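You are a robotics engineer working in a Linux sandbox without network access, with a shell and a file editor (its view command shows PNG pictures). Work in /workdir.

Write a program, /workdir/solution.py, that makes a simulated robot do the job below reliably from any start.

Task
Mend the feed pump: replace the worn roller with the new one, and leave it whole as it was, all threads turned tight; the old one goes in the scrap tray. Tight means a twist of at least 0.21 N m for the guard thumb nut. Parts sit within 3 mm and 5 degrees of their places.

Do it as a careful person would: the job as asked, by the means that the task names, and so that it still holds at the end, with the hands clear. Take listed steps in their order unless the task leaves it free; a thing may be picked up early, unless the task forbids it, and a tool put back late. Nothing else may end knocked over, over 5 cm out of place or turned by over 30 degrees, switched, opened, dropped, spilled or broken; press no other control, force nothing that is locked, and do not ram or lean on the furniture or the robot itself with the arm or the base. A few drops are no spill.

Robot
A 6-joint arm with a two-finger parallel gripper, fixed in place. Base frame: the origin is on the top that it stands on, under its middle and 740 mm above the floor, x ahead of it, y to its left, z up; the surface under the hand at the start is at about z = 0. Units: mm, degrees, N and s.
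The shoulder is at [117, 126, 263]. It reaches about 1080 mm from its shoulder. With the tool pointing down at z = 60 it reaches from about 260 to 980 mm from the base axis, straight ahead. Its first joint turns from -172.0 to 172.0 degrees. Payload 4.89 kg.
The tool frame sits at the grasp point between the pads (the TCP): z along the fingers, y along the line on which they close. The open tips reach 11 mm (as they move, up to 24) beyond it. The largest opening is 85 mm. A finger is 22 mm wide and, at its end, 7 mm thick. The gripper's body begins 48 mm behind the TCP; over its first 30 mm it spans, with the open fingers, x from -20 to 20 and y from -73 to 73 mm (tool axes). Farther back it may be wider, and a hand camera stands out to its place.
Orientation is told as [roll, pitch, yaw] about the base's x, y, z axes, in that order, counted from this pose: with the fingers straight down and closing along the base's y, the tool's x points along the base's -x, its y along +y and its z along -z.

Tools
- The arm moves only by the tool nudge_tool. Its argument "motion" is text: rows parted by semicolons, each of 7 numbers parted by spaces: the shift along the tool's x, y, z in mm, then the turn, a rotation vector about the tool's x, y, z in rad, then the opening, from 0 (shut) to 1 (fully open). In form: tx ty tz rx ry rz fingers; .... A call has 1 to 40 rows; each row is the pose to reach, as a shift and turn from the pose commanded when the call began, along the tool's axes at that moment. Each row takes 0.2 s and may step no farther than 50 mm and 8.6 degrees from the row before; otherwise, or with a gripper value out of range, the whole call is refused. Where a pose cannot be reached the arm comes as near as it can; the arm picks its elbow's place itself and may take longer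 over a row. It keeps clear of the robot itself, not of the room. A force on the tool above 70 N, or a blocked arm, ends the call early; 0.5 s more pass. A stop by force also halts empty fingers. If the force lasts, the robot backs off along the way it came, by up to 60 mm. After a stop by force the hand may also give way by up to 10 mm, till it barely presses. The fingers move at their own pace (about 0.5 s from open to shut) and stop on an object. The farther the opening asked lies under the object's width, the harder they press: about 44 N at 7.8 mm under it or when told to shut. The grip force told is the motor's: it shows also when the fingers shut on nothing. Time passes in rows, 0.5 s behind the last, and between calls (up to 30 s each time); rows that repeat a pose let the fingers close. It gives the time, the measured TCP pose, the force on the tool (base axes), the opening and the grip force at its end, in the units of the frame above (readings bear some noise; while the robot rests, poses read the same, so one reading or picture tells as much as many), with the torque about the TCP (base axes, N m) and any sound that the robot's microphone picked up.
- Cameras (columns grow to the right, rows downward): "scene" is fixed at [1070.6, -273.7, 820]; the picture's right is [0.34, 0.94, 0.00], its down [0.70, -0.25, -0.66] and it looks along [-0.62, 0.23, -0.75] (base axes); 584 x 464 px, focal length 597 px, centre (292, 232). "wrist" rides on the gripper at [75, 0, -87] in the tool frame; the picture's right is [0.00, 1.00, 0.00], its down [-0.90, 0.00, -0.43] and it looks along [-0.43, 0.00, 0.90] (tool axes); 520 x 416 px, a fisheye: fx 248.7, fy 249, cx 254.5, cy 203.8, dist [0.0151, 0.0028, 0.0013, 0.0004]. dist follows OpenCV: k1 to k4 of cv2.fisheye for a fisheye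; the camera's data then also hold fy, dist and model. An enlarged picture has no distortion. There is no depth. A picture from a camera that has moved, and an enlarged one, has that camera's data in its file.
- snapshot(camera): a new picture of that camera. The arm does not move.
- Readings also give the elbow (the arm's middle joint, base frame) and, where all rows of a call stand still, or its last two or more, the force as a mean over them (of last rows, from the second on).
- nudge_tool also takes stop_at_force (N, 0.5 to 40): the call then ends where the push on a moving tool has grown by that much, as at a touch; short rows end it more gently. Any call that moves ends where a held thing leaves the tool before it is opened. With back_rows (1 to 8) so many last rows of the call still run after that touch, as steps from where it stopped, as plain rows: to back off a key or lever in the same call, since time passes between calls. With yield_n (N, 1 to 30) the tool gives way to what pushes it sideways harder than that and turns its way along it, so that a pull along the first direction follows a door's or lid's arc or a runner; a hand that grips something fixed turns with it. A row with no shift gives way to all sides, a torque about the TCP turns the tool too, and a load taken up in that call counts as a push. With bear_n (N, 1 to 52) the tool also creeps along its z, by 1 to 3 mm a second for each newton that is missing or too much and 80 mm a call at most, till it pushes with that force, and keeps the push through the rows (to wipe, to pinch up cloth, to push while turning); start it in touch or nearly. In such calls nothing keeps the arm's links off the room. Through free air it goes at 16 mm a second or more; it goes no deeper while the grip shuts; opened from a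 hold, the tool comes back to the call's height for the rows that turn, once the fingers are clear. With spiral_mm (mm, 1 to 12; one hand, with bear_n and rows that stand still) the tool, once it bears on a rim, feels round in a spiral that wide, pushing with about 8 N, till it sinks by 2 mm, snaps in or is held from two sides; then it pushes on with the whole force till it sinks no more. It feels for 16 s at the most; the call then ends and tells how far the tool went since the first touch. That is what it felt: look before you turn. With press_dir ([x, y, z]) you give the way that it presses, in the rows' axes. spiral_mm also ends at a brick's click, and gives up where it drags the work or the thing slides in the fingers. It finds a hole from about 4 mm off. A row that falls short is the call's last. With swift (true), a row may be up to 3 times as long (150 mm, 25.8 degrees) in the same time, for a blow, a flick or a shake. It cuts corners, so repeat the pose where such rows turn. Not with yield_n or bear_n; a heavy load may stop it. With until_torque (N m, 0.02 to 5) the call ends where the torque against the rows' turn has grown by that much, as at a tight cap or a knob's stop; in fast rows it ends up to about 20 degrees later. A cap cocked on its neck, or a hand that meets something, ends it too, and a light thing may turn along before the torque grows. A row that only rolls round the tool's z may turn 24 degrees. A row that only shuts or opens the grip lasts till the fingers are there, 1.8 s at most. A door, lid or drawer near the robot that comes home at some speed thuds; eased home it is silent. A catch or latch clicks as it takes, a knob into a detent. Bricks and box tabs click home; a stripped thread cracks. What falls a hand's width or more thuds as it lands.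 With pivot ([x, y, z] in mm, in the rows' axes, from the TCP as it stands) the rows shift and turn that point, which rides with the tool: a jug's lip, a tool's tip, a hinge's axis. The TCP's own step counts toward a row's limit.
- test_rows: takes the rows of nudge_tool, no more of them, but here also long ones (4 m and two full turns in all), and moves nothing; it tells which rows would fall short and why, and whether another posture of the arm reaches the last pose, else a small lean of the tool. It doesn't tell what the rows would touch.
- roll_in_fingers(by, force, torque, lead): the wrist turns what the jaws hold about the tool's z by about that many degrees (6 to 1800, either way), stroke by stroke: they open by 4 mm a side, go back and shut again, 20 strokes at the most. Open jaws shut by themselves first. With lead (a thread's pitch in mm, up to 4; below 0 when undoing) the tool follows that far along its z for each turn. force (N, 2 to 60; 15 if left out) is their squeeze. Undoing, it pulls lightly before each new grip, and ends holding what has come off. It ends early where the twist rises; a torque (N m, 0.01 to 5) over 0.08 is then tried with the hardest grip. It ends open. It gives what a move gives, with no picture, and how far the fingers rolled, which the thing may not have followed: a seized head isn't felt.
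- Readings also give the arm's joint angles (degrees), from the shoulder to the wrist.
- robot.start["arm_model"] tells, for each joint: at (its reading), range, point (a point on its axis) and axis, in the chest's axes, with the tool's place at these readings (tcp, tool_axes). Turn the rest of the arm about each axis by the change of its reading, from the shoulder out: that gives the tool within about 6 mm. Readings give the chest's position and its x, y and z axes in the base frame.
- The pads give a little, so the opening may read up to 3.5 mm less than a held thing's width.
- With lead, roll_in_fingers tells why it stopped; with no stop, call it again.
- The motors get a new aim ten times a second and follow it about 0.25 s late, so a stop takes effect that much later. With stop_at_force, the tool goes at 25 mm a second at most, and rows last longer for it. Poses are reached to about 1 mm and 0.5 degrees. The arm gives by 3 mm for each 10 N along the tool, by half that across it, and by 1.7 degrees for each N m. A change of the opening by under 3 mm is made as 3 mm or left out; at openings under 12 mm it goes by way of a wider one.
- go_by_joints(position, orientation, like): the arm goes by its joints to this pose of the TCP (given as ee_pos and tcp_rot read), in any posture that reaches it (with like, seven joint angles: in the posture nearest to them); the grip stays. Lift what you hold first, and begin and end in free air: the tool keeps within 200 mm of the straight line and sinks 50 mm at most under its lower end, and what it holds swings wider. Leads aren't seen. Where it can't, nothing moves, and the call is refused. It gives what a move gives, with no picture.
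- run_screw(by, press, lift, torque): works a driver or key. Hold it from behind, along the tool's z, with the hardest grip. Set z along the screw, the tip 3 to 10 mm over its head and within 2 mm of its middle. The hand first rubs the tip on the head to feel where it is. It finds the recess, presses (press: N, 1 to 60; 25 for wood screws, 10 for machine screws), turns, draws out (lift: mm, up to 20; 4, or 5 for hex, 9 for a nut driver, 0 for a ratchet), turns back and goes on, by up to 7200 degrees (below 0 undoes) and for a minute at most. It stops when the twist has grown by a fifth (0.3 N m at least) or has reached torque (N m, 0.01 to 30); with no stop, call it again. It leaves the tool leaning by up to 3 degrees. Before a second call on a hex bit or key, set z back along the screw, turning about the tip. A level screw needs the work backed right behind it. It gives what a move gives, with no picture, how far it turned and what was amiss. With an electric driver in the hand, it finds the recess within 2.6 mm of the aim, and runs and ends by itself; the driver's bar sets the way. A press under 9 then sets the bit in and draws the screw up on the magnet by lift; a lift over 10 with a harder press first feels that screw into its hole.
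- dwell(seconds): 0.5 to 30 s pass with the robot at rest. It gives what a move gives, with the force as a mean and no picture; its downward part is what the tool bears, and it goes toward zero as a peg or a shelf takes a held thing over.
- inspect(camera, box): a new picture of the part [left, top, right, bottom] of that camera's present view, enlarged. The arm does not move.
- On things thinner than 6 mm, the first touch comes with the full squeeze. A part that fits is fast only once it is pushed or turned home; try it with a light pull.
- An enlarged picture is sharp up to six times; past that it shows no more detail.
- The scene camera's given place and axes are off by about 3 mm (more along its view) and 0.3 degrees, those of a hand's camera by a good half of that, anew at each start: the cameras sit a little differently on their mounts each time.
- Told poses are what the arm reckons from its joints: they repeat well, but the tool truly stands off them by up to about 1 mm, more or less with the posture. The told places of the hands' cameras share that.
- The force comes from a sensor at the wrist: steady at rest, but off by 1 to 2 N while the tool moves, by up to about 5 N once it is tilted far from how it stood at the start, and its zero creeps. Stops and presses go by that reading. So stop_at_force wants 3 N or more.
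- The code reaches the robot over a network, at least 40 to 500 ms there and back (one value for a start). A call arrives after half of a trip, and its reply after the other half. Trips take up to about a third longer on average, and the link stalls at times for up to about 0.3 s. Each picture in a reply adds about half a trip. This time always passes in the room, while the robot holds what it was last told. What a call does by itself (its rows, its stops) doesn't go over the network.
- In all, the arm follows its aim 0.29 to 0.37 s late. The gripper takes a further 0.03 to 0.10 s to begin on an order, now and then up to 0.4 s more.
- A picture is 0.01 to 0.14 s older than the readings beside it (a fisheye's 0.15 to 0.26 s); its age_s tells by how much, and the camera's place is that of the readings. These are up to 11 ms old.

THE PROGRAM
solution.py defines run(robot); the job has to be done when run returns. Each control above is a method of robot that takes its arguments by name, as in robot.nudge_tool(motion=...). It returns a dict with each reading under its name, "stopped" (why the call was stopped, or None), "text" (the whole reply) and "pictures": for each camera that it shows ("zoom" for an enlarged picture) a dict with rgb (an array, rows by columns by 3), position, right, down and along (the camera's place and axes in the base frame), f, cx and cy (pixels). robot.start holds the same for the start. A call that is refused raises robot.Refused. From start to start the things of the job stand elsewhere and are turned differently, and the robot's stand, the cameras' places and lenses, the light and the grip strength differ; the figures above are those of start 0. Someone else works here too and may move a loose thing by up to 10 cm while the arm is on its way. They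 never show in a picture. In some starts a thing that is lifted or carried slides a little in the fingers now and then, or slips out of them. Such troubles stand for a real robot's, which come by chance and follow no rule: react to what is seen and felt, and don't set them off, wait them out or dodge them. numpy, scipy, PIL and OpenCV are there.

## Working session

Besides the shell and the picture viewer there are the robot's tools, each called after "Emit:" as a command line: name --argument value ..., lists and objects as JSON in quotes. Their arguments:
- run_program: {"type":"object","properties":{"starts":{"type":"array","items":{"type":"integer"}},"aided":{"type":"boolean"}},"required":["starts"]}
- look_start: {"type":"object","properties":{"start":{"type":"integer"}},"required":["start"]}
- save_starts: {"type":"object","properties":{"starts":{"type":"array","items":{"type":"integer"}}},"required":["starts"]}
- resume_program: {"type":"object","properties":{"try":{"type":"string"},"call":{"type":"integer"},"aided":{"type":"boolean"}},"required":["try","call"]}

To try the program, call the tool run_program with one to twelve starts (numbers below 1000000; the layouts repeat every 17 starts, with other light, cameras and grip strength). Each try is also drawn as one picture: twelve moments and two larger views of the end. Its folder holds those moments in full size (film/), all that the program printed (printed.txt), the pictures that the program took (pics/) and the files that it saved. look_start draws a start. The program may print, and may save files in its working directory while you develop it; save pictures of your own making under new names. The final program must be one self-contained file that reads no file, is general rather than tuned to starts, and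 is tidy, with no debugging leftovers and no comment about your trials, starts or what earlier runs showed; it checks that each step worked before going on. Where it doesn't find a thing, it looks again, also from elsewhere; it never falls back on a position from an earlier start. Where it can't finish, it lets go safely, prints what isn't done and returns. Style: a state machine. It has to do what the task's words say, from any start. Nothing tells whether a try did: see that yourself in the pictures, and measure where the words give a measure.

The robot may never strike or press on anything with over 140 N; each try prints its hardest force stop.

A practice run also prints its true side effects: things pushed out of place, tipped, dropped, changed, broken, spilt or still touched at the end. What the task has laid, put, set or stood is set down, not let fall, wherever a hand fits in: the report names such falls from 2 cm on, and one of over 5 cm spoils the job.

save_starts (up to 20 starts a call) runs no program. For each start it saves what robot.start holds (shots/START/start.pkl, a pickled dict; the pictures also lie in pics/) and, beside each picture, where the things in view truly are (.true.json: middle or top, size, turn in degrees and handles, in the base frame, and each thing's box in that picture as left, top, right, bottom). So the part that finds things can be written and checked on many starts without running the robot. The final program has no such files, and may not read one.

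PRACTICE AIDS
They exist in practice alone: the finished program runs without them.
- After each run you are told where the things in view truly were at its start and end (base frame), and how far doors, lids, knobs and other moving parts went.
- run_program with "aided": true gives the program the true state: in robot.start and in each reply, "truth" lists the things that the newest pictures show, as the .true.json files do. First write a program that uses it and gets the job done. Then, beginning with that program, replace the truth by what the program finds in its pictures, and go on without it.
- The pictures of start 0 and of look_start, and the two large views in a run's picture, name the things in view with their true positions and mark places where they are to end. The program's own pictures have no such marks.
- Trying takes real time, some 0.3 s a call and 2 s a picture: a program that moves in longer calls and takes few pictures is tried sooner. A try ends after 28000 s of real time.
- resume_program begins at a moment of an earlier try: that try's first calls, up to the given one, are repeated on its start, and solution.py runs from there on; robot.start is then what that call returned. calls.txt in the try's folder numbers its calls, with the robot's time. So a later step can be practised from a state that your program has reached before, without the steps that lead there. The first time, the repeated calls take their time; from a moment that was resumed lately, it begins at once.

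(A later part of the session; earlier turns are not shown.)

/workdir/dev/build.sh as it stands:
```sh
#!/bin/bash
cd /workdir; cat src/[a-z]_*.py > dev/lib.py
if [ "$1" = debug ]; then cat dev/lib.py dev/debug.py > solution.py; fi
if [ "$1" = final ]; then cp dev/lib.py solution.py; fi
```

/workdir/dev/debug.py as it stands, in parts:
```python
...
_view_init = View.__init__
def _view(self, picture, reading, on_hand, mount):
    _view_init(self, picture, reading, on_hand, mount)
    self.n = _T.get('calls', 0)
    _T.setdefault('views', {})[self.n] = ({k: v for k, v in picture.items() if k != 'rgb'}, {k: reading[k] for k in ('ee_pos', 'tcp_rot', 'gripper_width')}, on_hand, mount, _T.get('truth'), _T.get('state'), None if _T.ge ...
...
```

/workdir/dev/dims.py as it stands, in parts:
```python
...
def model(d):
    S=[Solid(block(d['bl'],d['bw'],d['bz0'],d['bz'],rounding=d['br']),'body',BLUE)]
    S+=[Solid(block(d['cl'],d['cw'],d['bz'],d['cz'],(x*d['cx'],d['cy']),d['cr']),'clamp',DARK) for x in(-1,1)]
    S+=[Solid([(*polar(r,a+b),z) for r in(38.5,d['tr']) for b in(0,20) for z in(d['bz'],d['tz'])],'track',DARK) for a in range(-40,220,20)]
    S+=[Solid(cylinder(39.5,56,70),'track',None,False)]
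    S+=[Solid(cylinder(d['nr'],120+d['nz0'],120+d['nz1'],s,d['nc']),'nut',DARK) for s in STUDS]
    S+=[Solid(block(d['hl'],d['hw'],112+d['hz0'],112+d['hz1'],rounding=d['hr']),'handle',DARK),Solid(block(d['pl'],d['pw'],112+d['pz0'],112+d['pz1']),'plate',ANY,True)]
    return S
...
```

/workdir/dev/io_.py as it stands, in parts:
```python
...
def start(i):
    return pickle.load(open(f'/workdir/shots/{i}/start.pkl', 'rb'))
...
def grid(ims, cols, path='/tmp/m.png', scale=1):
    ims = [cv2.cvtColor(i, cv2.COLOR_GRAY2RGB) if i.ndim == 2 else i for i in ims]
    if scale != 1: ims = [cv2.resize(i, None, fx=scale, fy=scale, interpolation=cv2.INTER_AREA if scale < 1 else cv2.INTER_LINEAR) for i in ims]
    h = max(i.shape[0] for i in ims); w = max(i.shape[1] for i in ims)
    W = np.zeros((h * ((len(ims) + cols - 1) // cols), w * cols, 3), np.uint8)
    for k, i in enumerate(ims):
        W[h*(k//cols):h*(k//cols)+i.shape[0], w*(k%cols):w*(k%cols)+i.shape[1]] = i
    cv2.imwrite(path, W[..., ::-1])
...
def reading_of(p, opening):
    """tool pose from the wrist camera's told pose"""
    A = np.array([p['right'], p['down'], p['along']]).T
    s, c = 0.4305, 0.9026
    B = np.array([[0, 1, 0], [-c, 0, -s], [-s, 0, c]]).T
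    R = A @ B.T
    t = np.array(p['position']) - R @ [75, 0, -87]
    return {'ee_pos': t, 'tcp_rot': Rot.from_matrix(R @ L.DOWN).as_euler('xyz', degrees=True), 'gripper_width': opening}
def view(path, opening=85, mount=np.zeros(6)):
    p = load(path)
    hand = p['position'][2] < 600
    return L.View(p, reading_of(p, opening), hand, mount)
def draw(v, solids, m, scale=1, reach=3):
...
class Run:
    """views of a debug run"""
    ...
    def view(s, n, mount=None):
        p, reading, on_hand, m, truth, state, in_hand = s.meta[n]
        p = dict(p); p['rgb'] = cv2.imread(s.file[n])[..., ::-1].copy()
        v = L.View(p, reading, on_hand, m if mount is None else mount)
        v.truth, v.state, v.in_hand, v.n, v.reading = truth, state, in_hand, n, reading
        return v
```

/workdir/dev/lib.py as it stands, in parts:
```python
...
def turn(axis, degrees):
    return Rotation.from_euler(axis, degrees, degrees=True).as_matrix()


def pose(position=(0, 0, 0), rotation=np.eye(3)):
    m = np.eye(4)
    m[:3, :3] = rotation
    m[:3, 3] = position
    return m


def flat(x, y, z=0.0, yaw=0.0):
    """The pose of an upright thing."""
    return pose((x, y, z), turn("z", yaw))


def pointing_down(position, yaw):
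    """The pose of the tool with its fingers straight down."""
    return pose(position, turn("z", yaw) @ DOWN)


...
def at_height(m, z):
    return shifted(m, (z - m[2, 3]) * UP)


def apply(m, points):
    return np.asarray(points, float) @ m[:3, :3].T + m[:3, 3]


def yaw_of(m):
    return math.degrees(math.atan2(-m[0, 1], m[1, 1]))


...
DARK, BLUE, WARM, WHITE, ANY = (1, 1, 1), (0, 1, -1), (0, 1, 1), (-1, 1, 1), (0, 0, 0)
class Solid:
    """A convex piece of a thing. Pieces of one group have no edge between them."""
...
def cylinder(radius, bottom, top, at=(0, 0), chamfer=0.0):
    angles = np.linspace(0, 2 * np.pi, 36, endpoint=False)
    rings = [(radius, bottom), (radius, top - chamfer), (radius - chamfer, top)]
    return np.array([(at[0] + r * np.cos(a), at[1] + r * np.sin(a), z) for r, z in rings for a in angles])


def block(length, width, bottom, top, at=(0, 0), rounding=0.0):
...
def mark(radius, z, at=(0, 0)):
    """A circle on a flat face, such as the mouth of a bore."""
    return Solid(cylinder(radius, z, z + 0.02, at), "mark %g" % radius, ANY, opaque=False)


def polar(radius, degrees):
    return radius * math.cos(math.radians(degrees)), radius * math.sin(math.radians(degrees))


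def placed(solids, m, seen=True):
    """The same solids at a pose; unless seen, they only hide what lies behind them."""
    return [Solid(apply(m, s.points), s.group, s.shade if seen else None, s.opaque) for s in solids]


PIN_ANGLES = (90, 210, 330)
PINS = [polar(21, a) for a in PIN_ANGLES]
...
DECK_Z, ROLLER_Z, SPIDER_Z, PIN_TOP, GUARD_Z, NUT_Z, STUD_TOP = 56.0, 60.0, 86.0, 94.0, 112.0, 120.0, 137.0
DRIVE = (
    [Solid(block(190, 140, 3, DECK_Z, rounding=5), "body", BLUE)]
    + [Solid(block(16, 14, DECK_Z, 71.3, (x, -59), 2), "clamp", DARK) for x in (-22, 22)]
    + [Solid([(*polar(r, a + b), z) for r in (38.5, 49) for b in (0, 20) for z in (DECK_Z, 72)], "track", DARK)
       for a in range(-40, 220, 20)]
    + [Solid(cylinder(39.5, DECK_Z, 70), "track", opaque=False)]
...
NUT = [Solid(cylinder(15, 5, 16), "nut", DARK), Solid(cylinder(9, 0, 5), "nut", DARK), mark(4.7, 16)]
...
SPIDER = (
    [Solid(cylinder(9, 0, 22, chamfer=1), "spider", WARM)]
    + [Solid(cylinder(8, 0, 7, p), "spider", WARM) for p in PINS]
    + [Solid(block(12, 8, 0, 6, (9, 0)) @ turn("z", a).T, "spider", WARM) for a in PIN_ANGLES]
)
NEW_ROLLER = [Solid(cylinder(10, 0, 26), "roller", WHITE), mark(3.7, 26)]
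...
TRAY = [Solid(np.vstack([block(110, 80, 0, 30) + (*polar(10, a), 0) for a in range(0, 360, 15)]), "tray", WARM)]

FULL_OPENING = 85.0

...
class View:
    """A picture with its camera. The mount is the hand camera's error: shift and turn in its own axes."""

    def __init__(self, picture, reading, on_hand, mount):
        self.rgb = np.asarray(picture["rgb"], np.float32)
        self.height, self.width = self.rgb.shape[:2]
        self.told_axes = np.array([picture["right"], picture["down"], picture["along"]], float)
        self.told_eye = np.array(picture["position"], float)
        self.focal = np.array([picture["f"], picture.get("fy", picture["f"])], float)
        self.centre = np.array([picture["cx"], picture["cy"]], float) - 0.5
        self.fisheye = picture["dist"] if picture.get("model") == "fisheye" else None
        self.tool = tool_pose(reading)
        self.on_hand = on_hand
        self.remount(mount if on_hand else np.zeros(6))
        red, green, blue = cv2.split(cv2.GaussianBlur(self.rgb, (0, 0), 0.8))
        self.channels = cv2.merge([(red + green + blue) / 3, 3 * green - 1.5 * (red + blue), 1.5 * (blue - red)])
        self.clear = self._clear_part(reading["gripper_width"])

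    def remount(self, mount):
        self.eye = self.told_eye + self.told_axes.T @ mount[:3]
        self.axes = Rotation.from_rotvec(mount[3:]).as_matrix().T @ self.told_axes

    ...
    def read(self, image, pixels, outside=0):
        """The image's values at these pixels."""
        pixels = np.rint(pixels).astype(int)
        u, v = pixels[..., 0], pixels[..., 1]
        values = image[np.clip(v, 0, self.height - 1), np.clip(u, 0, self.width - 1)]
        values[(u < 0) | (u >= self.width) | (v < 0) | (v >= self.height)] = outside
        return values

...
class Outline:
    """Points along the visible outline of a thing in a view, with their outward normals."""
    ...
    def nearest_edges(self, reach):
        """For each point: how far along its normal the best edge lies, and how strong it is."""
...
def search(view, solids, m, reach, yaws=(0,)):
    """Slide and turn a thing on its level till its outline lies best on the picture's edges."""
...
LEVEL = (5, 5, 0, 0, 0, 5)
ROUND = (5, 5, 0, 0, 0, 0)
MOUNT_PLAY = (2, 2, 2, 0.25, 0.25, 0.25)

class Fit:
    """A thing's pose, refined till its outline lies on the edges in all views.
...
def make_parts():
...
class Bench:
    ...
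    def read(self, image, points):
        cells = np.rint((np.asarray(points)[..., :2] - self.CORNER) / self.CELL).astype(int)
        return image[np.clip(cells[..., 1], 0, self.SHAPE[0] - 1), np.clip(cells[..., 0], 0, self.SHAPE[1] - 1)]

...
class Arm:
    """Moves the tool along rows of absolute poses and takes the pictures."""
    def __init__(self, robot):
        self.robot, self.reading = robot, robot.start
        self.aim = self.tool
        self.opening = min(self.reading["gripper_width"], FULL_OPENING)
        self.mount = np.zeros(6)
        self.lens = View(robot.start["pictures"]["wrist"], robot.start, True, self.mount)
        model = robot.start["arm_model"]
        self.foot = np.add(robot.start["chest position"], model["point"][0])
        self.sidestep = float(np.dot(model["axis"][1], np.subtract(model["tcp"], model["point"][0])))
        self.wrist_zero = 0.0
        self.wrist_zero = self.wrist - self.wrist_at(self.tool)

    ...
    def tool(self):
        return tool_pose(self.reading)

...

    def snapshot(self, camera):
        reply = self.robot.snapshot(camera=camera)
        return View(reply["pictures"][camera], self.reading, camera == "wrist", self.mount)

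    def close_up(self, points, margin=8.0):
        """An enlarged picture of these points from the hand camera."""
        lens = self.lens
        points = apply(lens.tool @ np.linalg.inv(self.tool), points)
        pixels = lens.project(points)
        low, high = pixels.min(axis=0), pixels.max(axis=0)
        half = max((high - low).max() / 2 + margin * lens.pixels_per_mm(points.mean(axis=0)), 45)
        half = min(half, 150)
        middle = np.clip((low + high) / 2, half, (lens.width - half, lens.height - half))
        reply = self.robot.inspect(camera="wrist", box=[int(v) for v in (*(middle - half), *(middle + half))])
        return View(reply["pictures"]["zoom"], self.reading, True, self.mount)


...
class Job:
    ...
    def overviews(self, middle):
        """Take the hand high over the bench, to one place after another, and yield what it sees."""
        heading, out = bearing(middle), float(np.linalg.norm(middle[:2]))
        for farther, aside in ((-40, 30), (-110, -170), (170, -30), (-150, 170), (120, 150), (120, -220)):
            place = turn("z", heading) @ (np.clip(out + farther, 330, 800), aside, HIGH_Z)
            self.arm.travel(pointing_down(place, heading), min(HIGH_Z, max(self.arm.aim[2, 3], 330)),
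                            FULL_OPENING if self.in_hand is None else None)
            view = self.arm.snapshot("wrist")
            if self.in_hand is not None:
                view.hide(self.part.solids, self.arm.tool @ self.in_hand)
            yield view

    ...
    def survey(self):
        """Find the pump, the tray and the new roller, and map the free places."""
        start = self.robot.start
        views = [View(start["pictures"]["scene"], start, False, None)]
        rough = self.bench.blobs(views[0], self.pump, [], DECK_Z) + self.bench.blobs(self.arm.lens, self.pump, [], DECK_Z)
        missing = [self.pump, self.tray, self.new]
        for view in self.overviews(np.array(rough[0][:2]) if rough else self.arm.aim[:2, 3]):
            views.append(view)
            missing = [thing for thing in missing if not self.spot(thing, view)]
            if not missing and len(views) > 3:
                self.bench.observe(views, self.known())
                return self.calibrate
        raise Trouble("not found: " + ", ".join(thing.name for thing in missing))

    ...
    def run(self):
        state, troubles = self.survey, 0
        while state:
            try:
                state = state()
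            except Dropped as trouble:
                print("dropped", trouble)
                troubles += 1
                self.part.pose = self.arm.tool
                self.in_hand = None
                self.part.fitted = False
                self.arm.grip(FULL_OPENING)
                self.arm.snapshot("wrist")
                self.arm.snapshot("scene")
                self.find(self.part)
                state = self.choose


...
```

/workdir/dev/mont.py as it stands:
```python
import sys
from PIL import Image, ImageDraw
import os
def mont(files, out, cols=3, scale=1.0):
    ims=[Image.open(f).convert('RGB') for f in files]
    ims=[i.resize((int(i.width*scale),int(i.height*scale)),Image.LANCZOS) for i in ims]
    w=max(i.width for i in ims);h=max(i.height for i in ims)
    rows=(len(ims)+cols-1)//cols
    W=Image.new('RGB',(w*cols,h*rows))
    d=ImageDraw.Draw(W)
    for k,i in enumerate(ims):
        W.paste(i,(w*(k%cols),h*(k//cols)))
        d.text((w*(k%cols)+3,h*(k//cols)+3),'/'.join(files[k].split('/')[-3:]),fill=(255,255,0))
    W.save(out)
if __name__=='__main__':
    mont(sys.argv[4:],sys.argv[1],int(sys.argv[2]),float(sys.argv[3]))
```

View /tmp/m.png

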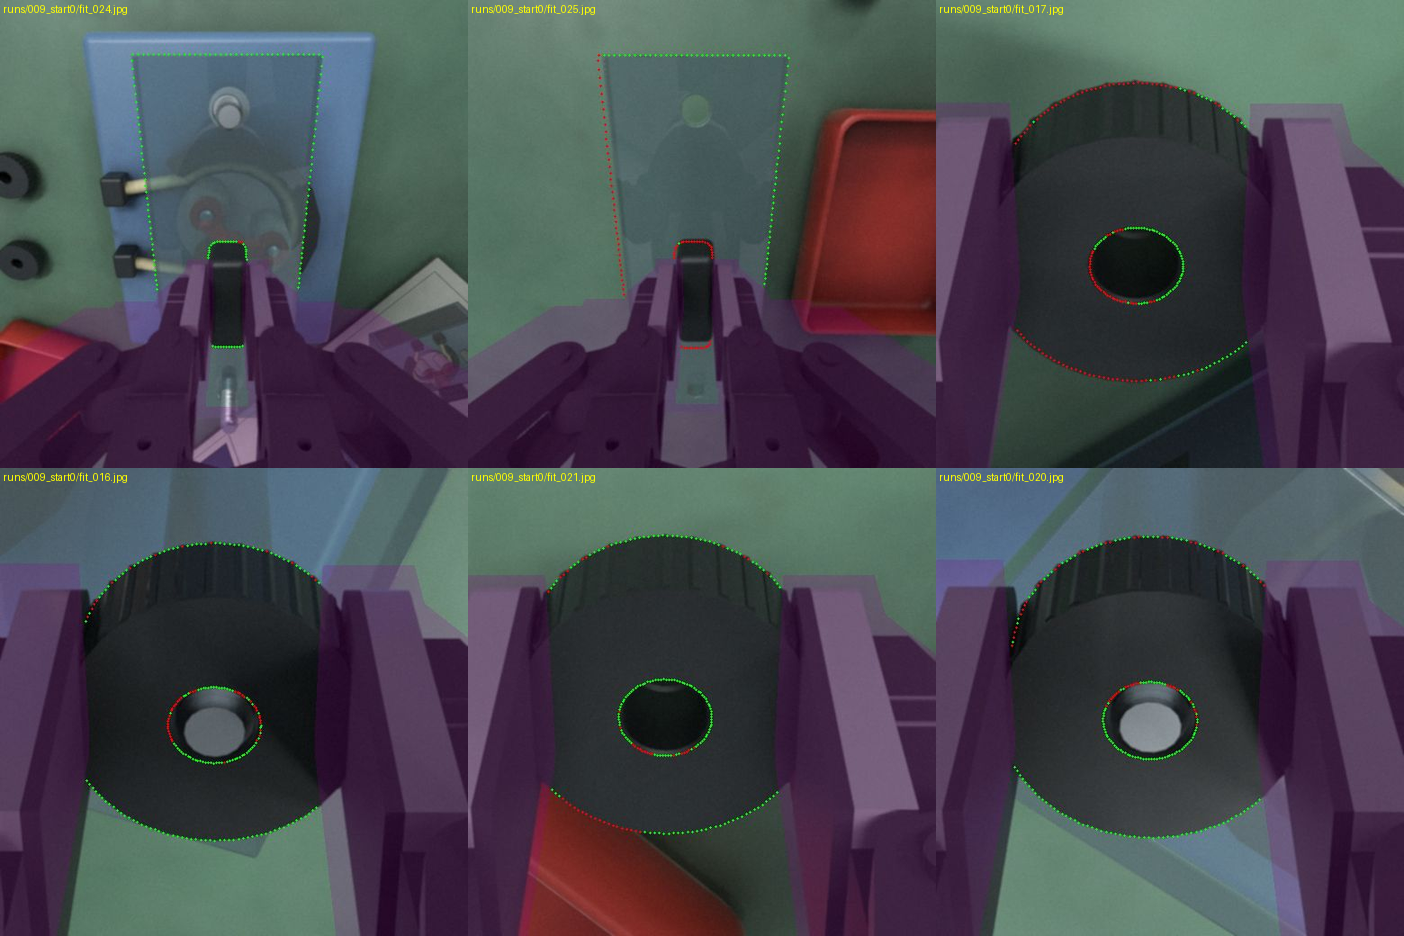

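```bash
cd /workdir; python - <<'E'
s=open('src/c_view.py').read()
s=s.replace('''    """A picture with its camera. The mount is the hand camera's error: shift and turn in its own axes."""

    def __init__(self, picture, reading, on_hand, mount):
''','''    """A picture with its camera.

    For the hand camera, the socket is its place in the tool frame and the mount its
    error there: a shift and a turn in its own axes.
    """

    def __init__(self, picture, reading, socket=None, mount=np.zeros(6)):
''')
s=s.replace('''        self.told_eye = np.array(picture["position"], float)
''','')
s=s.replace('''        self.on_hand = on_hand
        self.remount(mount if on_hand else np.zeros(6))
''','''        self.on_hand = socket is not None
        self.told_eye = apply(self.tool, socket) if self.on_hand else np.array(picture["position"], float)
        self.remount(mount)
''')
s=s.replace("MOUNT_PLAY = (2, 2, 2, 0.25, 0.25, 0.25)","MOUNT_PLAY = (2.5, 2.5, 2.5, 0.25, 0.25, 0.25)")
open('src/c_view.py','w').write(s)
s=open('src/e_arm.py').read()
s=s.replace('''        self.lens = View(robot.start["pictures"]["wrist"], robot.start, True, self.mount)
''','''        picture = robot.start["pictures"]["wrist"]
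        self.socket = apply(np.linalg.inv(self.tool), picture["position"])
        self.lens = View(picture, robot.start, self.socket)
''')
s=s.replace('''    def snapshot(self, camera):
        reply = self.robot.snapshot(camera=camera)
        return View(reply["pictures"][camera], self.reading, camera == "wrist", self.mount)
''','''    def snapshot(self):
        reply = self.robot.snapshot(camera="wrist")
        return View(reply["pictures"]["wrist"], self.reading, self.socket, self.mount)
''')
s=s.replace('self.reading, True, self.mount)','self.reading, self.socket, self.mount)')
open('src/e_arm.py','w').write(s)
s=open('src/f_job.py').read()
s=s.replace('snapshot("wrist")','snapshot()').replace('                self.arm.snapshot("scene")\n','').replace('start, False, None)','start)')
open('src/f_job.py','w').write(s)
s=open('dev/debug.py').read()
s=s.replace('''def _view(self, picture, reading, on_hand, mount):
    _view_init(self, picture, reading, on_hand, mount)''','''def _view(self, picture, reading, on_hand=None, mount=np.zeros(6)):
    _view_init(self, picture, reading, on_hand, mount)''')
open('dev/debug.py','w').write(s)
s=open('dev/io_.py').read()
s=s.replace("return L.View(p, reading_of(p, opening), hand, mount)","return L.View(p, reading_of(p, opening), np.array([75,0,-87.]) if hand else None, mount)")
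s=s.replace("        v = L.View(p, reading, on_hand, m if mount is None else mount)","""        if on_hand is True: on_hand = np.array([75, 0, -86.2])
        if on_hand is False: on_hand, m = None, np.zeros(6)
        v = L.View(p, reading, on_hand, m if mount is None else mount)""")
open('dev/io_.py','w').write(s)
E
dev/build.sh
cat > dev/dims2.py <<'E'
import sys; sys.path.insert(0,'dev')
from io_ import *
from lib import *
np.set_printoptions(suppress=True,linewidth=150)
def pump_solids():
    solids=list(DRIVE)
    nuts,guard,spider,worn,new=make_parts()
    for part in (*nuts,guard,spider):
        solids+=placed([s for s in part.solids if not s.group.startswith('mark')],part.seat)
    for pin in PINS: solids+=placed(NEW_ROLLER[:1],flat(*pin,ROLLER_Z),seen=False)
    return [Solid(s.points,s.group,s.shade,s.opaque or s.group=='plate') for s in solids]
R={};M={}
for i,ns,m in ((0,(15,17,19),flat(472,-46,0,52.4)),(1,(12,14,16),flat(499,-277,0,-7))):
    r=R[i]=Run(f'runs/009_start{i}')
    f=Fit([r.view(n,np.zeros(6)) for n in ns],pump_solids(),m,mount=np.zeros(6),reaches=(10,8,6,4,3,2,2))
    M[i]=f.mount; print(i,f.match,f.pose[:3,3].round(2),f.mount[:3].round(2),np.degrees(f.mount[3:]).round(2),f.by_group)
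def V(i,n): return R[i].view(n,M[i])
def optimise(D,model,data,play,steps=(.5,.25,.25,.12,.12,.06),reach=3,fixed=()):
    def cost(d):
        S=model(d);c=[]
        for v,m in data:
            o=Outline(v,S,m,2.0)
            off,st=o.nearest_edges(reach)
            c.append(np.where(st>0.025,1-np.exp(-(off/1.5)**2),1))
        return np.concatenate(c).mean()
    for step in steps:
        for e in data:
            f=Fit([e[0]],model(D),e[1],play,reaches=(6,4,3,2));e[1]=f.pose
        for k in D:
            if k in fixed: continue
            c0=cost(D)
            for sg in (1,-1):
                moved=False
                while True:
                    d=dict(D);d[k]+=sg*step
                    if d[k]<0: break
                    c=cost(d)
                    if c<c0-2e-4: D,c0,moved=d,c,True
                    else: break
                if moved: break
        print(step,{k:round(v,2) for k,v in D.items()},round(cost(D),2),flush=True)
    for v,m in data:
        f=Fit([v],model(D),m,play); print(v.n,round(f.match,2),f.pose[:3,3].round(1),round(yaw_of(f.pose),1),'in tool',(np.linalg.inv(v.tool)@f.pose)[:3,3].round(1),{k:round(x,2) for k,x in f.by_group.items()})
    grid([draw(v,model(D),m) for v,m in data[:6]],3,scale=.9)
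    return D
if __name__=='__main__':
    def spider(d):
        return ([Solid(cylinder(d['kr'],0,d['kh'],chamfer=d['kc']),'spider',WARM)]+[Solid(cylinder(d['er'],0,d['eh'],p),'spider',WARM) for p in PINS]
          +[Solid(block(12,d['aw'],0,d['ah'],(9,0))@turn('z',a).T,'spider',WARM) for a in PIN_ANGLES]+[mark(d['mr'],d['eh'],p) for p in PINS])
    data=[[V(1,86),flat(499,-277.5,86,-7)],[V(1,147),flat(342.7,-318,0,-14.5)],[V(1,150),flat(343,-318,0,-14.5)],[V(1,152),flat(342.7,-318,0,-14.5)],[V(1,158),flat(343,-318,0,-14.5)],[V(0,87),flat(471.5,-46,86,52.4)],[V(1,90),flat(499,-277.5,86,-7)]]
    for e in data: e[1]=search(e[0],SPIDER,e[1],4,(-2,0,2))
    optimise(dict(kr=9,kh=22,kc=1,er=7.6,eh=7,aw=8,ah=6,mr=4.2),spider,data,LEVEL)
E
python dev/dims2.py
```

```text
0 0.8869274809160306 [471.8  -45.85   0.  ] [0.9  0.66 0.06] [ 0.08 -0.1  -0.06] {np.str_('spider'): 0.5294117647058824, np.str_('track'): 0.5798816568047337, np.str_('post'): 0.4262295081967213, np.str_('handle'): 0.9747899159663865, np.str_('nut'): 0.9773755656108597, np.str_('plate'): 0.88268156424581, np.str_('body'): 1.0, np.str_('clamp'): 0.7441860465116279}
1 0.9138645785352372 [ 499.29 -277.7     0.  ] [-0.62  0.93  1.14] [-0.05 -0.06 -0.03] {np.str_('spider'): 0.14285714285714285, np.str_('track'): 0.7458563535911602, np.str_('post'): 0.5185185185185185, np.str_('handle'): 0.9392712550607287, np.str_('nut'): 0.9177489177489178, np.str_('plate'): 0.9872029250457038, np.str_('body'): 1.0, np.str_('clamp'): 0.7570621468926554}
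0.5 {'kr': 9, 'kh': 21.5, 'kc': 1, 'er': 7.6, 'eh': 7.5, 'aw': 8, 'ah': 6.5, 'mr': 4.2} 0.33
0.25 {'kr': 9, 'kh': 21.5, 'kc': 1, 'er': 7.6, 'eh': 7.5, 'aw': 7.75, 'ah': 7.0, 'mr': 4.45} 0.25
0.25 {'kr': 9, 'kh': 21.5, 'kc': 1, 'er': 7.6, 'eh': 7.5, 'aw': 7.75, 'ah': 7.0, 'mr': 4.45} 0.24
0.12 {'kr': 9, 'kh': 21.38, 'kc': 1, 'er': 7.72, 'eh': 7.38, 'aw': 7.75, 'ah': 7.0, 'mr': 4.33} 0.15
0.12 {'kr': 9, 'kh': 21.38, 'kc': 1, 'er': 7.72, 'eh': 7.26, 'aw': 7.75, 'ah': 7.12, 'mr': 4.33} 0.14
0.06 {'kr': 9, 'kh': 21.32, 'kc': 1, 'er': 7.72, 'eh': 7.26, 'aw': 7.69, 'ah': 7.12, 'mr': 4.33} 0.13
86 0.94 [ 498.9 -277.7   86. ] -7.1 in tool [-1.  -0.  52.1] {np.str_('mark 4.33'): 0.98, np.str_('spider'): 0.93}
147 0.96 [ 342.8 -318.     0. ] -14.9 in tool [-1.3 -0.3 89.3] {np.str_('mark 4.33'): 0.94, np.str_('spider'): 0.96}
150 0.64 [ 343.7 -317.2    0. ] -14.9 in tool [-39.5 -27.1 379.9] {np.str_('mark 4.33'): 0.47, np.str_('spider'): 0.71}
152 0.95 [ 342.3 -317.9    0. ] -14.9 in tool [-0.5  0.8 89.3] {np.str_('mark 4.33'): 0.95, np.str_('spider'): 0.96}
158 0.82 [ 343.  -317.7    0. ] -14.9 in tool [-110.6  171.8  380.1] {np.str_('mark 4.33'): 0.63, np.str_('spider'): 0.9}
87 0.93 [471.6 -46.6  86. ] 52.2 in tool [-1.9  0.  51.3] {np.str_('mark 4.33'): 0.98, np.str_('spider'): 0.91}
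90 0.92 [ 498.8 -278.    86. ] -7.2 in tool [-0.6  0.  34.5] {np.str_('mark 4.33'): 0.97, np.str_('spider'): 0.91}
```

View /tmp/m.png

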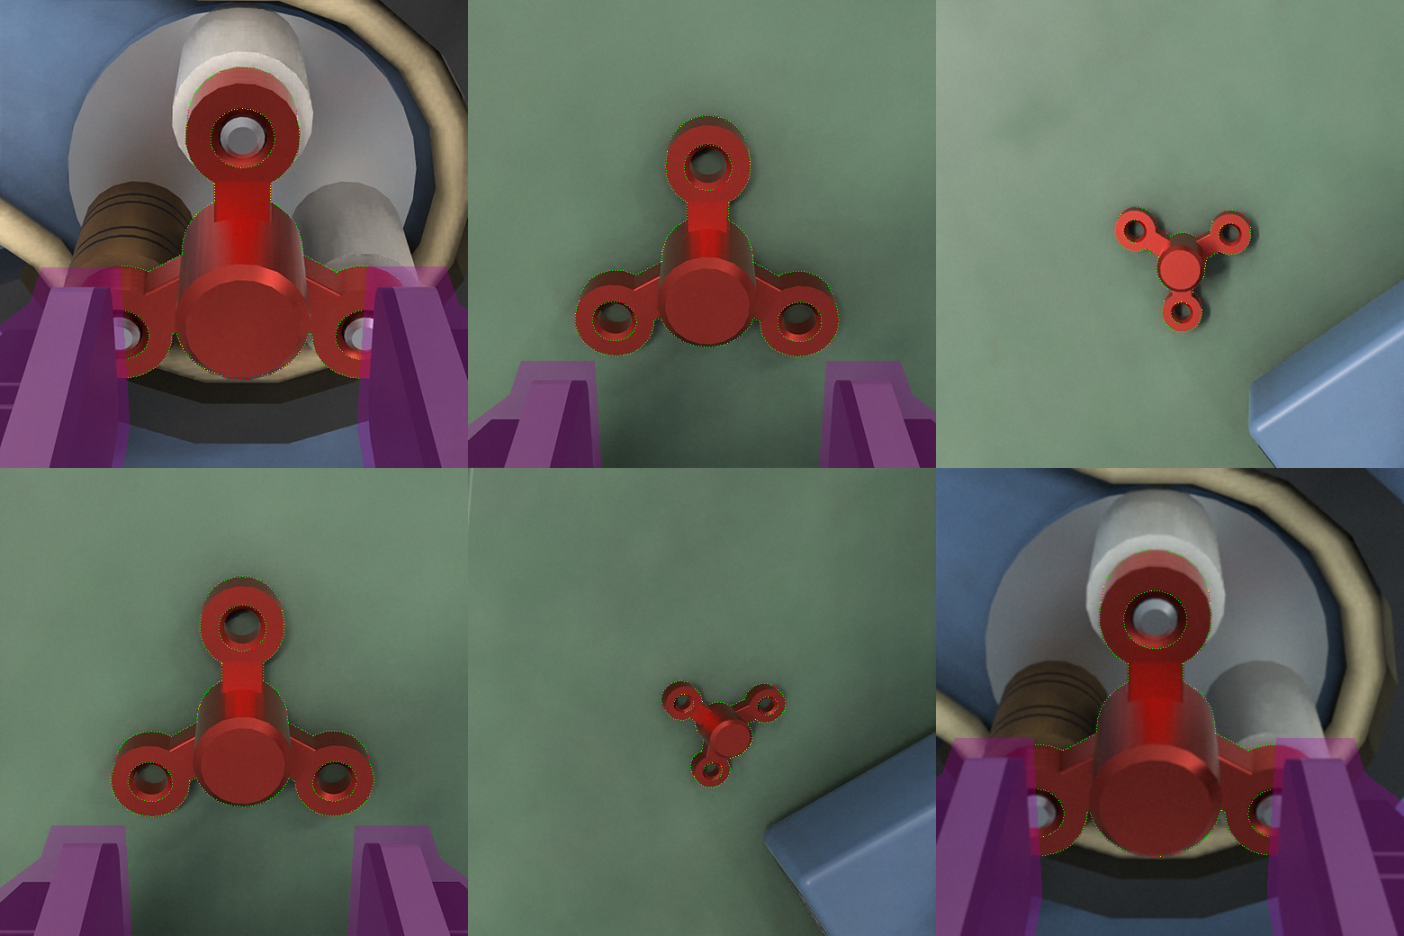

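```bash
cd /workdir; cat > /tmp/d3.py <<'E'
import sys; sys.path.insert(0,'dev')
from dims2 import *
def tray(d):
    pts=[block(d['l1']-2*d['r'],d['w1']-2*d['r'],d['h']-1,d['h'])+(*polar(d['r'],a),0) for a in range(0,360,15)]
    pts+=[block(d['l0']-2*d['r'],d['w0']-2*d['r'],0,1)+(*polar(d['r'],a),0) for a in range(0,360,15)]
    return [Solid(np.vstack(pts),'tray',WARM)]
data=[[V(1,n),flat(652,-436,0,-20.8)] for n in (4,8,113,116,119,122,124)]+[[V(0,n),flat(721,2,0,29)] for n in (4,13)]
for e in data: e[1]=search(e[0],TRAY,e[1],4,(-1,0,1))
optimise(dict(l1=128,w1=98,l0=126,w0=96,r=10,h=30),tray,data,LEVEL,steps=(1,1,.5,.5,.25),reach=5)
os.system('cp /tmp/m.png /tmp/m1.png')
def roller(d): return [Solid(cylinder(d['r'],0,d['h'],chamfer=d['c']),'roller',WHITE),mark(d['mr'],d['h'])]
data=[[V(1,n),flat(387,-437.7,0,0)] for n in (5,132,134,138)]
v=V(1,141); data.append([v,flat(*v.tool[:2,3],v.tool[2,3]-38.6,0)])
for e in data: e[1]=search(e[0],NEW_ROLLER,e[1],4)
optimise(dict(r=10,h=26,c=0.3,mr=3.9),roller,data,ROUND)
os.system('cp /tmp/m.png /tmp/m2.png')
def nut(d): return [Solid(cylinder(d['r'],d['z0'],d['h'],chamfer=d['c']),'nut',DARK),Solid(cylinder(9,0,d['z0']),'nut',DARK),mark(d['mr'],d['h'])]
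data=[[V(1,20),flat(433.5,-269.5,120)],[V(1,26),flat(433.5,-269.5,120)],[V(1,45),flat(564.5,-285.7,120)],[V(0,23),flat(431.5,-98,120)],[V(0,29),flat(431.5,-98,120)],[V(0,48),flat(512,6.5,120)]]
for e in data: e[1]=search(e[0],NUT,e[1],4)
optimise(dict(r=15,z0=5,h=16,c=0.1,mr=4.7),nut,data,ROUND)
os.system('cp /tmp/m.png /tmp/m3.png')
E
python /tmp/d3.py | sed 's/np.str_//g'; python dev/mont.py /tmp/m.png 1 0.62 /tmp/m2.png /tmp/m3.png
```

```text
0 0.8869274809160306 [471.8  -45.85   0.  ] [0.9  0.66 0.06] [ 0.08 -0.1  -0.06] {('nut'): 0.9773755656108597, ('handle'): 0.9747899159663865, ('plate'): 0.88268156424581, ('body'): 1.0, ('spider'): 0.5294117647058824, ('post'): 0.4262295081967213, ('track'): 0.5798816568047337, ('clamp'): 0.7441860465116279}
1 0.9138645785352372 [ 499.29 -277.7     0.  ] [-0.62  0.93  1.14] [-0.05 -0.06 -0.03] {('nut'): 0.9177489177489178, ('handle'): 0.9392712550607287, ('plate'): 0.9872029250457038, ('body'): 1.0, ('spider'): 0.14285714285714285, ('post'): 0.5185185185185185, ('track'): 0.7458563535911602, ('clamp'): 0.7570621468926554}
1 {'l1': 128, 'w1': 98, 'l0': 126, 'w0': 95, 'r': 8, 'h': 30} 0.38
1 {'l1': 128, 'w1': 98, 'l0': 126, 'w0': 95, 'r': 8, 'h': 30} 0.37
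0.5 {'l1': 128, 'w1': 98, 'l0': 126, 'w0': 95, 'r': 8, 'h': 30} 0.37
0.5 {'l1': 128, 'w1': 98, 'l0': 126, 'w0': 95, 'r': 7.5, 'h': 30} 0.37
0.25 {'l1': 128, 'w1': 97.75, 'l0': 126, 'w0': 95, 'r': 7.5, 'h': 30} 0.37
4 0.71 [ 654.3 -435.8    0. ] -20.7 in tool [-242.4  -68.   381.2] {('tray'): 0.71}
8 0.91 [ 654.1 -437.5    0. ] -20.6 in tool [-313.7  130.4  381. ] {('tray'): 0.91}
113 0.61 [ 651.7 -434.3    0. ] -20.7 in tool [-15.7 -11.8 150.2] {('tray'): 0.61}
116 0.53 [ 653.2 -436.7    0. ] -20.7 in tool [-55.  -45.1 380.4] {('tray'): 0.53}
119 0.69 [ 653.4 -434.7    0. ] -20.6 in tool [-125.2  157.5  381.4] {('tray'): 0.69}
122 0.73 [ 652.6 -433.8    0. ] -20.7 in tool [ 17.7  17.5 380. ] {('tray'): 0.73}
124 0.61 [ 651.3 -434.3    0. ] -20.6 in tool [  2.3   1.9 150.2] {('tray'): 0.61}
4 0.81 [722.6  -0.3   0. ] 29.1 in tool [-269.2   46.6  380.4] {('tray'): 0.81}
13 0.54 [721.3   1.6   0. ] 29.0 in tool [-58.5 108.5 380.1] {('tray'): 0.54}
0.5 {'r': 10, 'h': 26, 'c': 0.3, 'mr': 4.4} 0.37
0.25 {'r': 10, 'h': 26, 'c': 0.3, 'mr': 4.15} 0.36
0.25 {'r': 10, 'h': 26, 'c': 0.3, 'mr': 4.15} 0.35
0.12 {'r': 10, 'h': 26, 'c': 0.18, 'mr': 4.15} 0.35
0.12 {'r': 10, 'h': 26, 'c': 0.18, 'mr': 4.27} 0.29
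0.06 {'r': 10.06, 'h': 25.94, 'c': 0.12, 'mr': 4.27} 0.25
5 0.87 [ 389.2 -436.9    0. ] -0.0 in tool [ -15.5 -205.   380. ] {('mark 4.27'): 0.55, ('roller'): 0.97}
132 0.89 [ 387.4 -437.6    0. ] -0.0 in tool [-2.  -0.6 93.5] {('mark 4.27'): 0.63, ('roller'): 0.98}
134 0.89 [ 387.  -437.5    0. ] -0.0 in tool [-1.1  1.4 55.9] {('mark 4.27'): 0.67, ('roller'): 0.99}
138 0.81 [ 386.3 -438.5    0. ] -0.0 in tool [-0.5  0.2 38.6] {('mark 4.27'): 0.63, ('roller'): 0.99}
141 0.71 [ 516.3 -290.2  107.4] -0.0 in tool [-0.7  0.1 38.6] {('mark 4.27'): 0.46, ('roller'): 0.95}
0.5 {'r': 15, 'z0': 4.5, 'h': 16, 'c': 0.1, 'mr': 4.7} 0.29
0.25 {'r': 15, 'z0': 4.75, 'h': 16, 'c': 0.1, 'mr': 4.7} 0.27
0.25 {'r': 15, 'z0': 4.75, 'h': 16, 'c': 0.1, 'mr': 4.7} 0.26
0.12 {'r': 15, 'z0': 4.75, 'h': 16, 'c': 0.1, 'mr': 4.7} 0.26
0.12 {'r': 15, 'z0': 4.75, 'h': 16, 'c': 0.1, 'mr': 4.7} 0.26
0.06 {'r': 15, 'z0': 4.69, 'h': 16, 'c': 0.1, 'mr': 4.7} 0.26
20 0.76 [ 433.9 -269.9  120. ] -0.0 in tool [ 1.8 -0.8 46.2] {('mark 4.7'): 0.89, ('nut'): 0.69}
26 0.87 [ 433.8 -269.7  120. ] -0.0 in tool [ 1.   0.1 28.6] {('mark 4.7'): 0.87, ('nut'): 0.86}
45 0.79 [ 564.6 -286.   120. ] -0.0 in tool [ 1.6 -0.3 45.8] {('mark 4.7'): 0.89, ('nut'): 0.74}
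23 0.73 [431.8 -98.6 120. ] -0.0 in tool [ 0.8 -1.7 45.7] {('mark 4.7'): 0.78, ('nut'): 0.7}
29 0.85 [431.2 -98.4 120. ] -0.0 in tool [ 0.   0.1 28.5] {('mark 4.7'): 0.73, ('nut'): 0.96}
48 0.69 [511.7   6.3 120. ] -0.0 in tool [ 0.6 -1.3 45.5] {('mark 4.7'): 0.76, ('nut'): 0.65}
```

View /tmp/m.png

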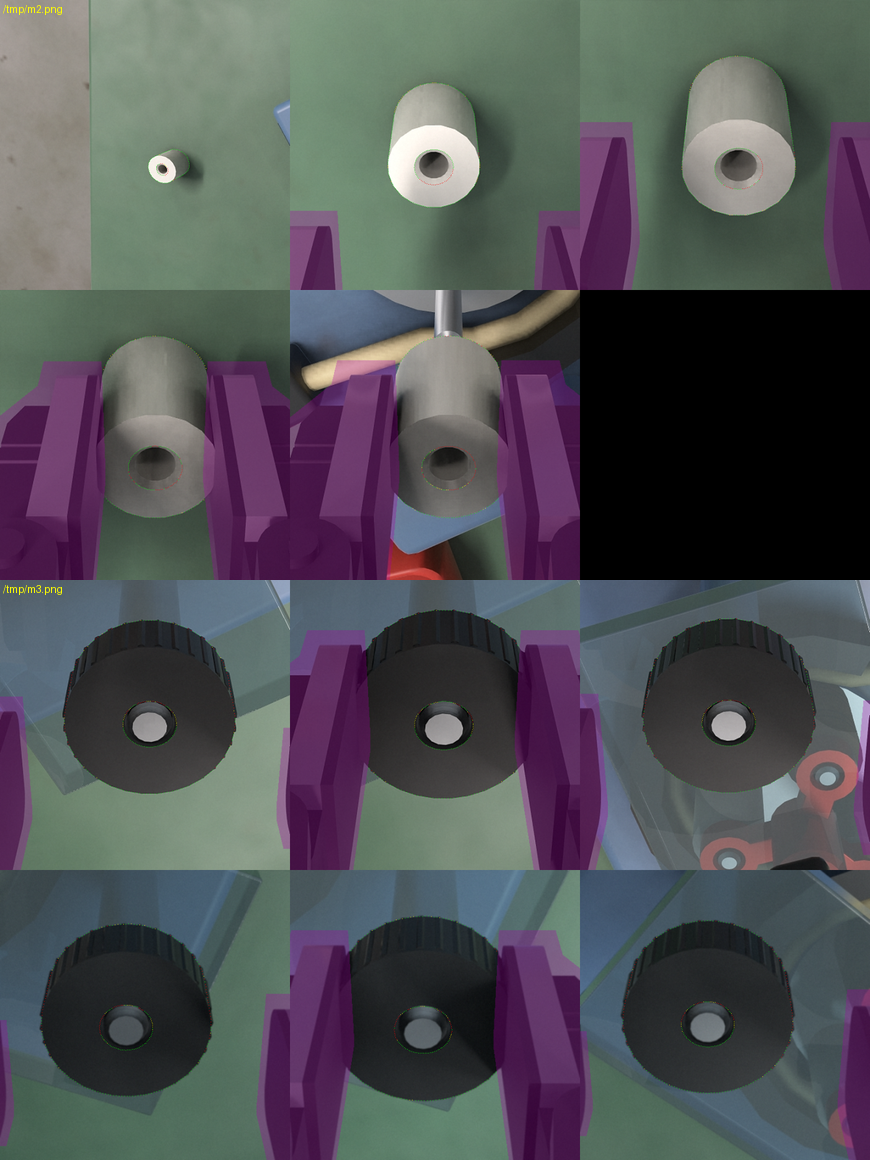

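```bash
cd /workdir; cat > /tmp/d3.py <<'E'
import sys; sys.path.insert(0,'dev')
from dims2 import *
def tray(d):
    pts=[block(d['l1']-2*d['r'],d['w1']-2*d['r'],d['h']-d['t'],d['h'])+(*polar(d['r'],a),0) for a in range(0,360,15)]
    pts+=[block(d['l0']-2*d['r0'],d['w0']-2*d['r0'],0,1)+(*polar(d['r0'],a),0) for a in range(0,360,15)]
    return [Solid(np.vstack(pts),'tray',WARM)]
data=[[V(1,n),flat(652.5,-436,0,-20.8)] for n in (4,8,113,116,119,122,124)]+[[V(0,n),flat(721,2,0,29)] for n in (4,13)]
optimise(dict(l1=130,w1=100,l0=120,w0=90,r=9,r0=7,h=30,t=1),tray,data,(.5,.5,0,0,0,1),steps=(2,1,1,.5,.5,.25),reach=6,fixed=('l1','w1'))
E
python /tmp/d3.py | sed 's/np.str_//g' | tail -11; python dev/mont.py /tmp/m1.png 1 0.8 /tmp/m.png
```

```text
0.5 {'l1': 130, 'w1': 100, 'l0': 119.0, 'w0': 87, 'r': 10.5, 'r0': 4.5, 'h': 30, 't': 4} 0.25
0.25 {'l1': 130, 'w1': 100, 'l0': 119.0, 'w0': 87, 'r': 10.5, 'r0': 4.5, 'h': 30, 't': 4} 0.25
4 0.56 [ 653.6 -434.4    0. ] -20.7 in tool [-241.1  -67.1  381.2] {('tray'): 0.56}
8 0.68 [ 651.4 -435.1    0. ] -20.6 in tool [-310.2  131.1  381. ] {('tray'): 0.68}
113 0.79 [ 653.2 -436.     0. ] -20.6 in tool [-17.9 -12.4 150.2] {('tray'): 0.79}
116 0.81 [ 652.6 -435.4    0. ] -20.7 in tool [-53.9 -44.3 380.4] {('tray'): 0.81}
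119 0.78 [ 652.8 -435.7    0. ] -20.6 in tool [-125.1  156.4  381.4] {('tray'): 0.78}
122 1.0 [ 653.1 -435.1    0. ] -20.7 in tool [ 16.5  16.6 380. ] {('tray'): 1.0}
124 0.82 [ 651.9 -435.7    0. ] -20.6 in tool [  1.    1.1 150.2] {('tray'): 0.82}
4 0.7 [721.1   0.2   0. ] 29.1 in tool [-267.7   46.9  380.4] {('tray'): 0.7}
13 0.8 [721.9   0.7   0. ] 29.1 in tool [-59.3 107.6 380.1] {('tray'): 0.8}
```

View /tmp/m1.png

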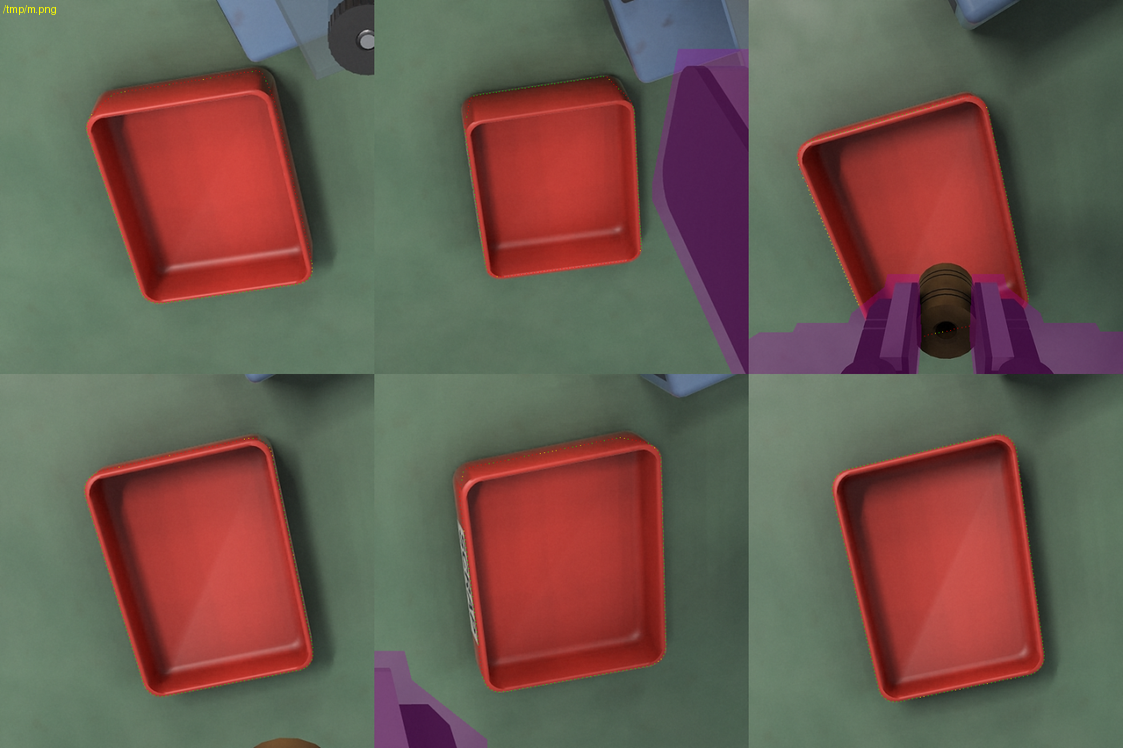

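```bash
cd /workdir; cat > /tmp/d3.py <<'E'
import sys; sys.path.insert(0,'dev')
from dims2 import *
def tray(d):
    return [Solid(np.vstack([block(d['l']-2*d['r'],d['w']-2*d['r'],z,z+.01)[::16]+(*polar(d['r']-inset,a),0) for a in range(0,360,15) for z,inset in ((0,d['i0']),(d['z1'],0),(d['z2'],0),(d['h'],d['i3']))]),'tray',WARM)]
data=[[V(1,n),flat(652.5,-436,0,-20.8)] for n in (4,8,113,116,119,122,124)]+[[V(0,n),flat(721,2,0,29)] for n in (4,13)]
optimise(dict(l=130,w=100,r=10,i0=4,z1=4,z2=28,h=30,i3=1.5),tray,data,(1,1,0,0,0,1),steps=(1,1,.5,.5,.25),reach=5)
E
python /tmp/d3.py | sed 's/np.str_//g' | tail -11
```

```text
0.5 {'l': 130, 'w': 100, 'r': 10.0, 'i0': 4, 'z1': 3.5, 'z2': 28.5, 'h': 30.5, 'i3': 1.5} 0.1
0.25 {'l': 130, 'w': 100, 'r': 10.0, 'i0': 4, 'z1': 3.75, 'z2': 28.5, 'h': 30.25, 'i3': 1.5} 0.09
4 1.0 [ 654.6 -435.4    0. ] -20.7 in tool [-242.4  -67.5  381.2] {('tray'): 1.0}
8 0.97 [ 654.3 -435.7    0. ] -20.7 in tool [-313.  132.  381.] {('tray'): 0.97}
113 0.84 [ 652.8 -435.9    0. ] -20.7 in tool [-17.5 -12.5 150.2] {('tray'): 0.84}
116 0.7 [ 653.2 -436.     0. ] -20.7 in tool [-54.6 -44.5 380.4] {('tray'): 0.7}
119 0.96 [ 653.9 -435.5    0. ] -20.7 in tool [-126.   157.1  381.4] {('tray'): 0.96}
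122 1.0 [ 653.2 -435.1    0. ] -20.7 in tool [ 16.5  16.6 380. ] {('tray'): 1.0}
124 0.94 [ 652.6 -435.8    0. ] -20.6 in tool [  0.4   1.4 150.2] {('tray'): 0.94}
4 0.99 [722.5   0.2   0. ] 29.1 in tool [-269.    47.1  380.4] {('tray'): 0.99}
13 0.98 [722.6   1.2   0. ] 29.0 in tool [-60.  108.2 380.1] {('tray'): 0.98}
```

```bash
cd /workdir; grep -n "socket" src/*.py | head; grep -n "test_rows" -r dev/*.py runs/00[1-8]*/solution.py | head -5; grep -h -A6 "test_rows" runs/00[1-8]*/printed.txt | head -20
```

```text
src/c_view.py:6:    For the hand camera, the socket is its place in the tool frame and the mount its
src/c_view.py:10:    def __init__(self, picture, reading, socket=None, mount=np.zeros(6)):
src/c_view.py:18:        self.on_hand = socket is not None
src/c_view.py:19:        self.told_eye = apply(self.tool, socket) if self.on_hand else np.array(picture["position"], float)
src/e_arm.py:20:        self.socket = apply(np.linalg.inv(self.tool), picture["position"])
src/e_arm.py:21:        self.lens = View(picture, robot.start, self.socket)
src/e_arm.py:163:        return View(reply["pictures"]["wrist"], self.reading, self.socket, self.mount)
src/e_arm.py:175:        return View(reply["pictures"]["zoom"], self.reading, self.socket, self.mount)
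dev/debug.py:40:            if name not in ('snapshot', 'inspect', 'test_rows'):
```

```bash
cd /workdir; python - <<'E'
s=open('src/b_shapes.py').read()
old=s[s.index("NUT = ["):s.index("FULL_OPENING")]
new='''NUT = [Solid(cylinder(15, 4.8, 16), "nut", DARK), Solid(cylinder(9, 0, 4.8), "nut", DARK),
       mark(4.7, 16), mark(4.7, 0)]
GUARD = [Solid(block(39.8, 13.8, 8, 24.9, rounding=2.8), "handle", DARK),
         Solid(block(164, 58, 0, 8), "plate", ANY, opaque=False)]
SPIDER = (
    [Solid(cylinder(9, 0, 21.6, chamfer=1.2), "spider", WARM)]
    + [Solid(cylinder(7.75, 0, 7.1, p), "spider", WARM) for p in PINS]
    + [Solid(block(12, 7.8, 0, 7, (9, 0)) @ turn("z", a).T, "spider", WARM) for a in PIN_ANGLES]
    + [mark(4.3, z, p) for p in PINS for z in (0, 7.1)]
)
NEW_ROLLER = [Solid(cylinder(10, 0, 26), "roller", WHITE), mark(4.3, 26), mark(4.3, 0)]
WORN_ROLLER = [Solid(cylinder(9.7, 0, 26), "worn", WARM), mark(4.3, 26), mark(4.3, 0)]
TRAY = [Solid([(x + math.copysign(55, x), y + math.copysign(40, y), z)
               for radius, z in ((6, 0), (10, 3.8), (10, 28.5), (8.5, 30.2))
               for x, y in (polar(radius, a) for a in range(5, 360, 10))], "tray", WARM)]

'''
s=s.replace(old,new)
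s=s.replace('''    return Solid(cylinder(radius, z, z + 0.02, at), "mark %g" % radius, ANY, opaque=False)''','''    return Solid(cylinder(radius, z - 0.02, z + 0.02, at), "mark %g" % z, ANY, opaque=False)''')
open('src/b_shapes.py','w').write(s)
E
dev/build.sh; cat dev/lib.py > solution.py; cat >> solution.py <<'E'

def run(robot):
    arm = Arm(robot)
    def test(poses):
        lines, last = [], np.zeros(3)
        for m in poses:
            move = np.linalg.inv(arm.aim) @ m
            vector = Rotation.from_matrix(move[:3, :3]).as_rotvec()
            lines.append(" ".join("%.5f" % v for v in (*move[:3, 3], *vector, 0.4)))
        return robot.test_rows(motion="; ".join(lines))
    def short(r):
        return {k: v for k, v in r.items() if k not in ('pictures',)}
    print(short(test([pointing_down((480, -42, 200), 0)])))
    print(short(test([pointing_down((330, 5, 200), 105), pointing_down((330, 5, 34), 105)])))
    for xy in ((330, 5), (219, -200), (370, 0), (260, -100)):
        for yaw in range(-150, 181, 30):
            r = test([pointing_down((*xy, 200), yaw), pointing_down((*xy, 26), yaw)])
            print(xy, yaw, r['text'].split('\n')[0][:230])
    for xy in ((450, -150), (600, -150)):
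      for yaw in (0, 90, -90, 180):
        for tilt in (-60, 30, 60):
            m = pointing_down((*xy, 30), yaw) @ pose(rotation=turn('y', tilt))
            r = test([pointing_down((*xy, 200), yaw), at_height(m, 200), m])
            print(xy, yaw, tilt, r['text'].split('\n')[0][:230])
E
```

```text
(no output)
```

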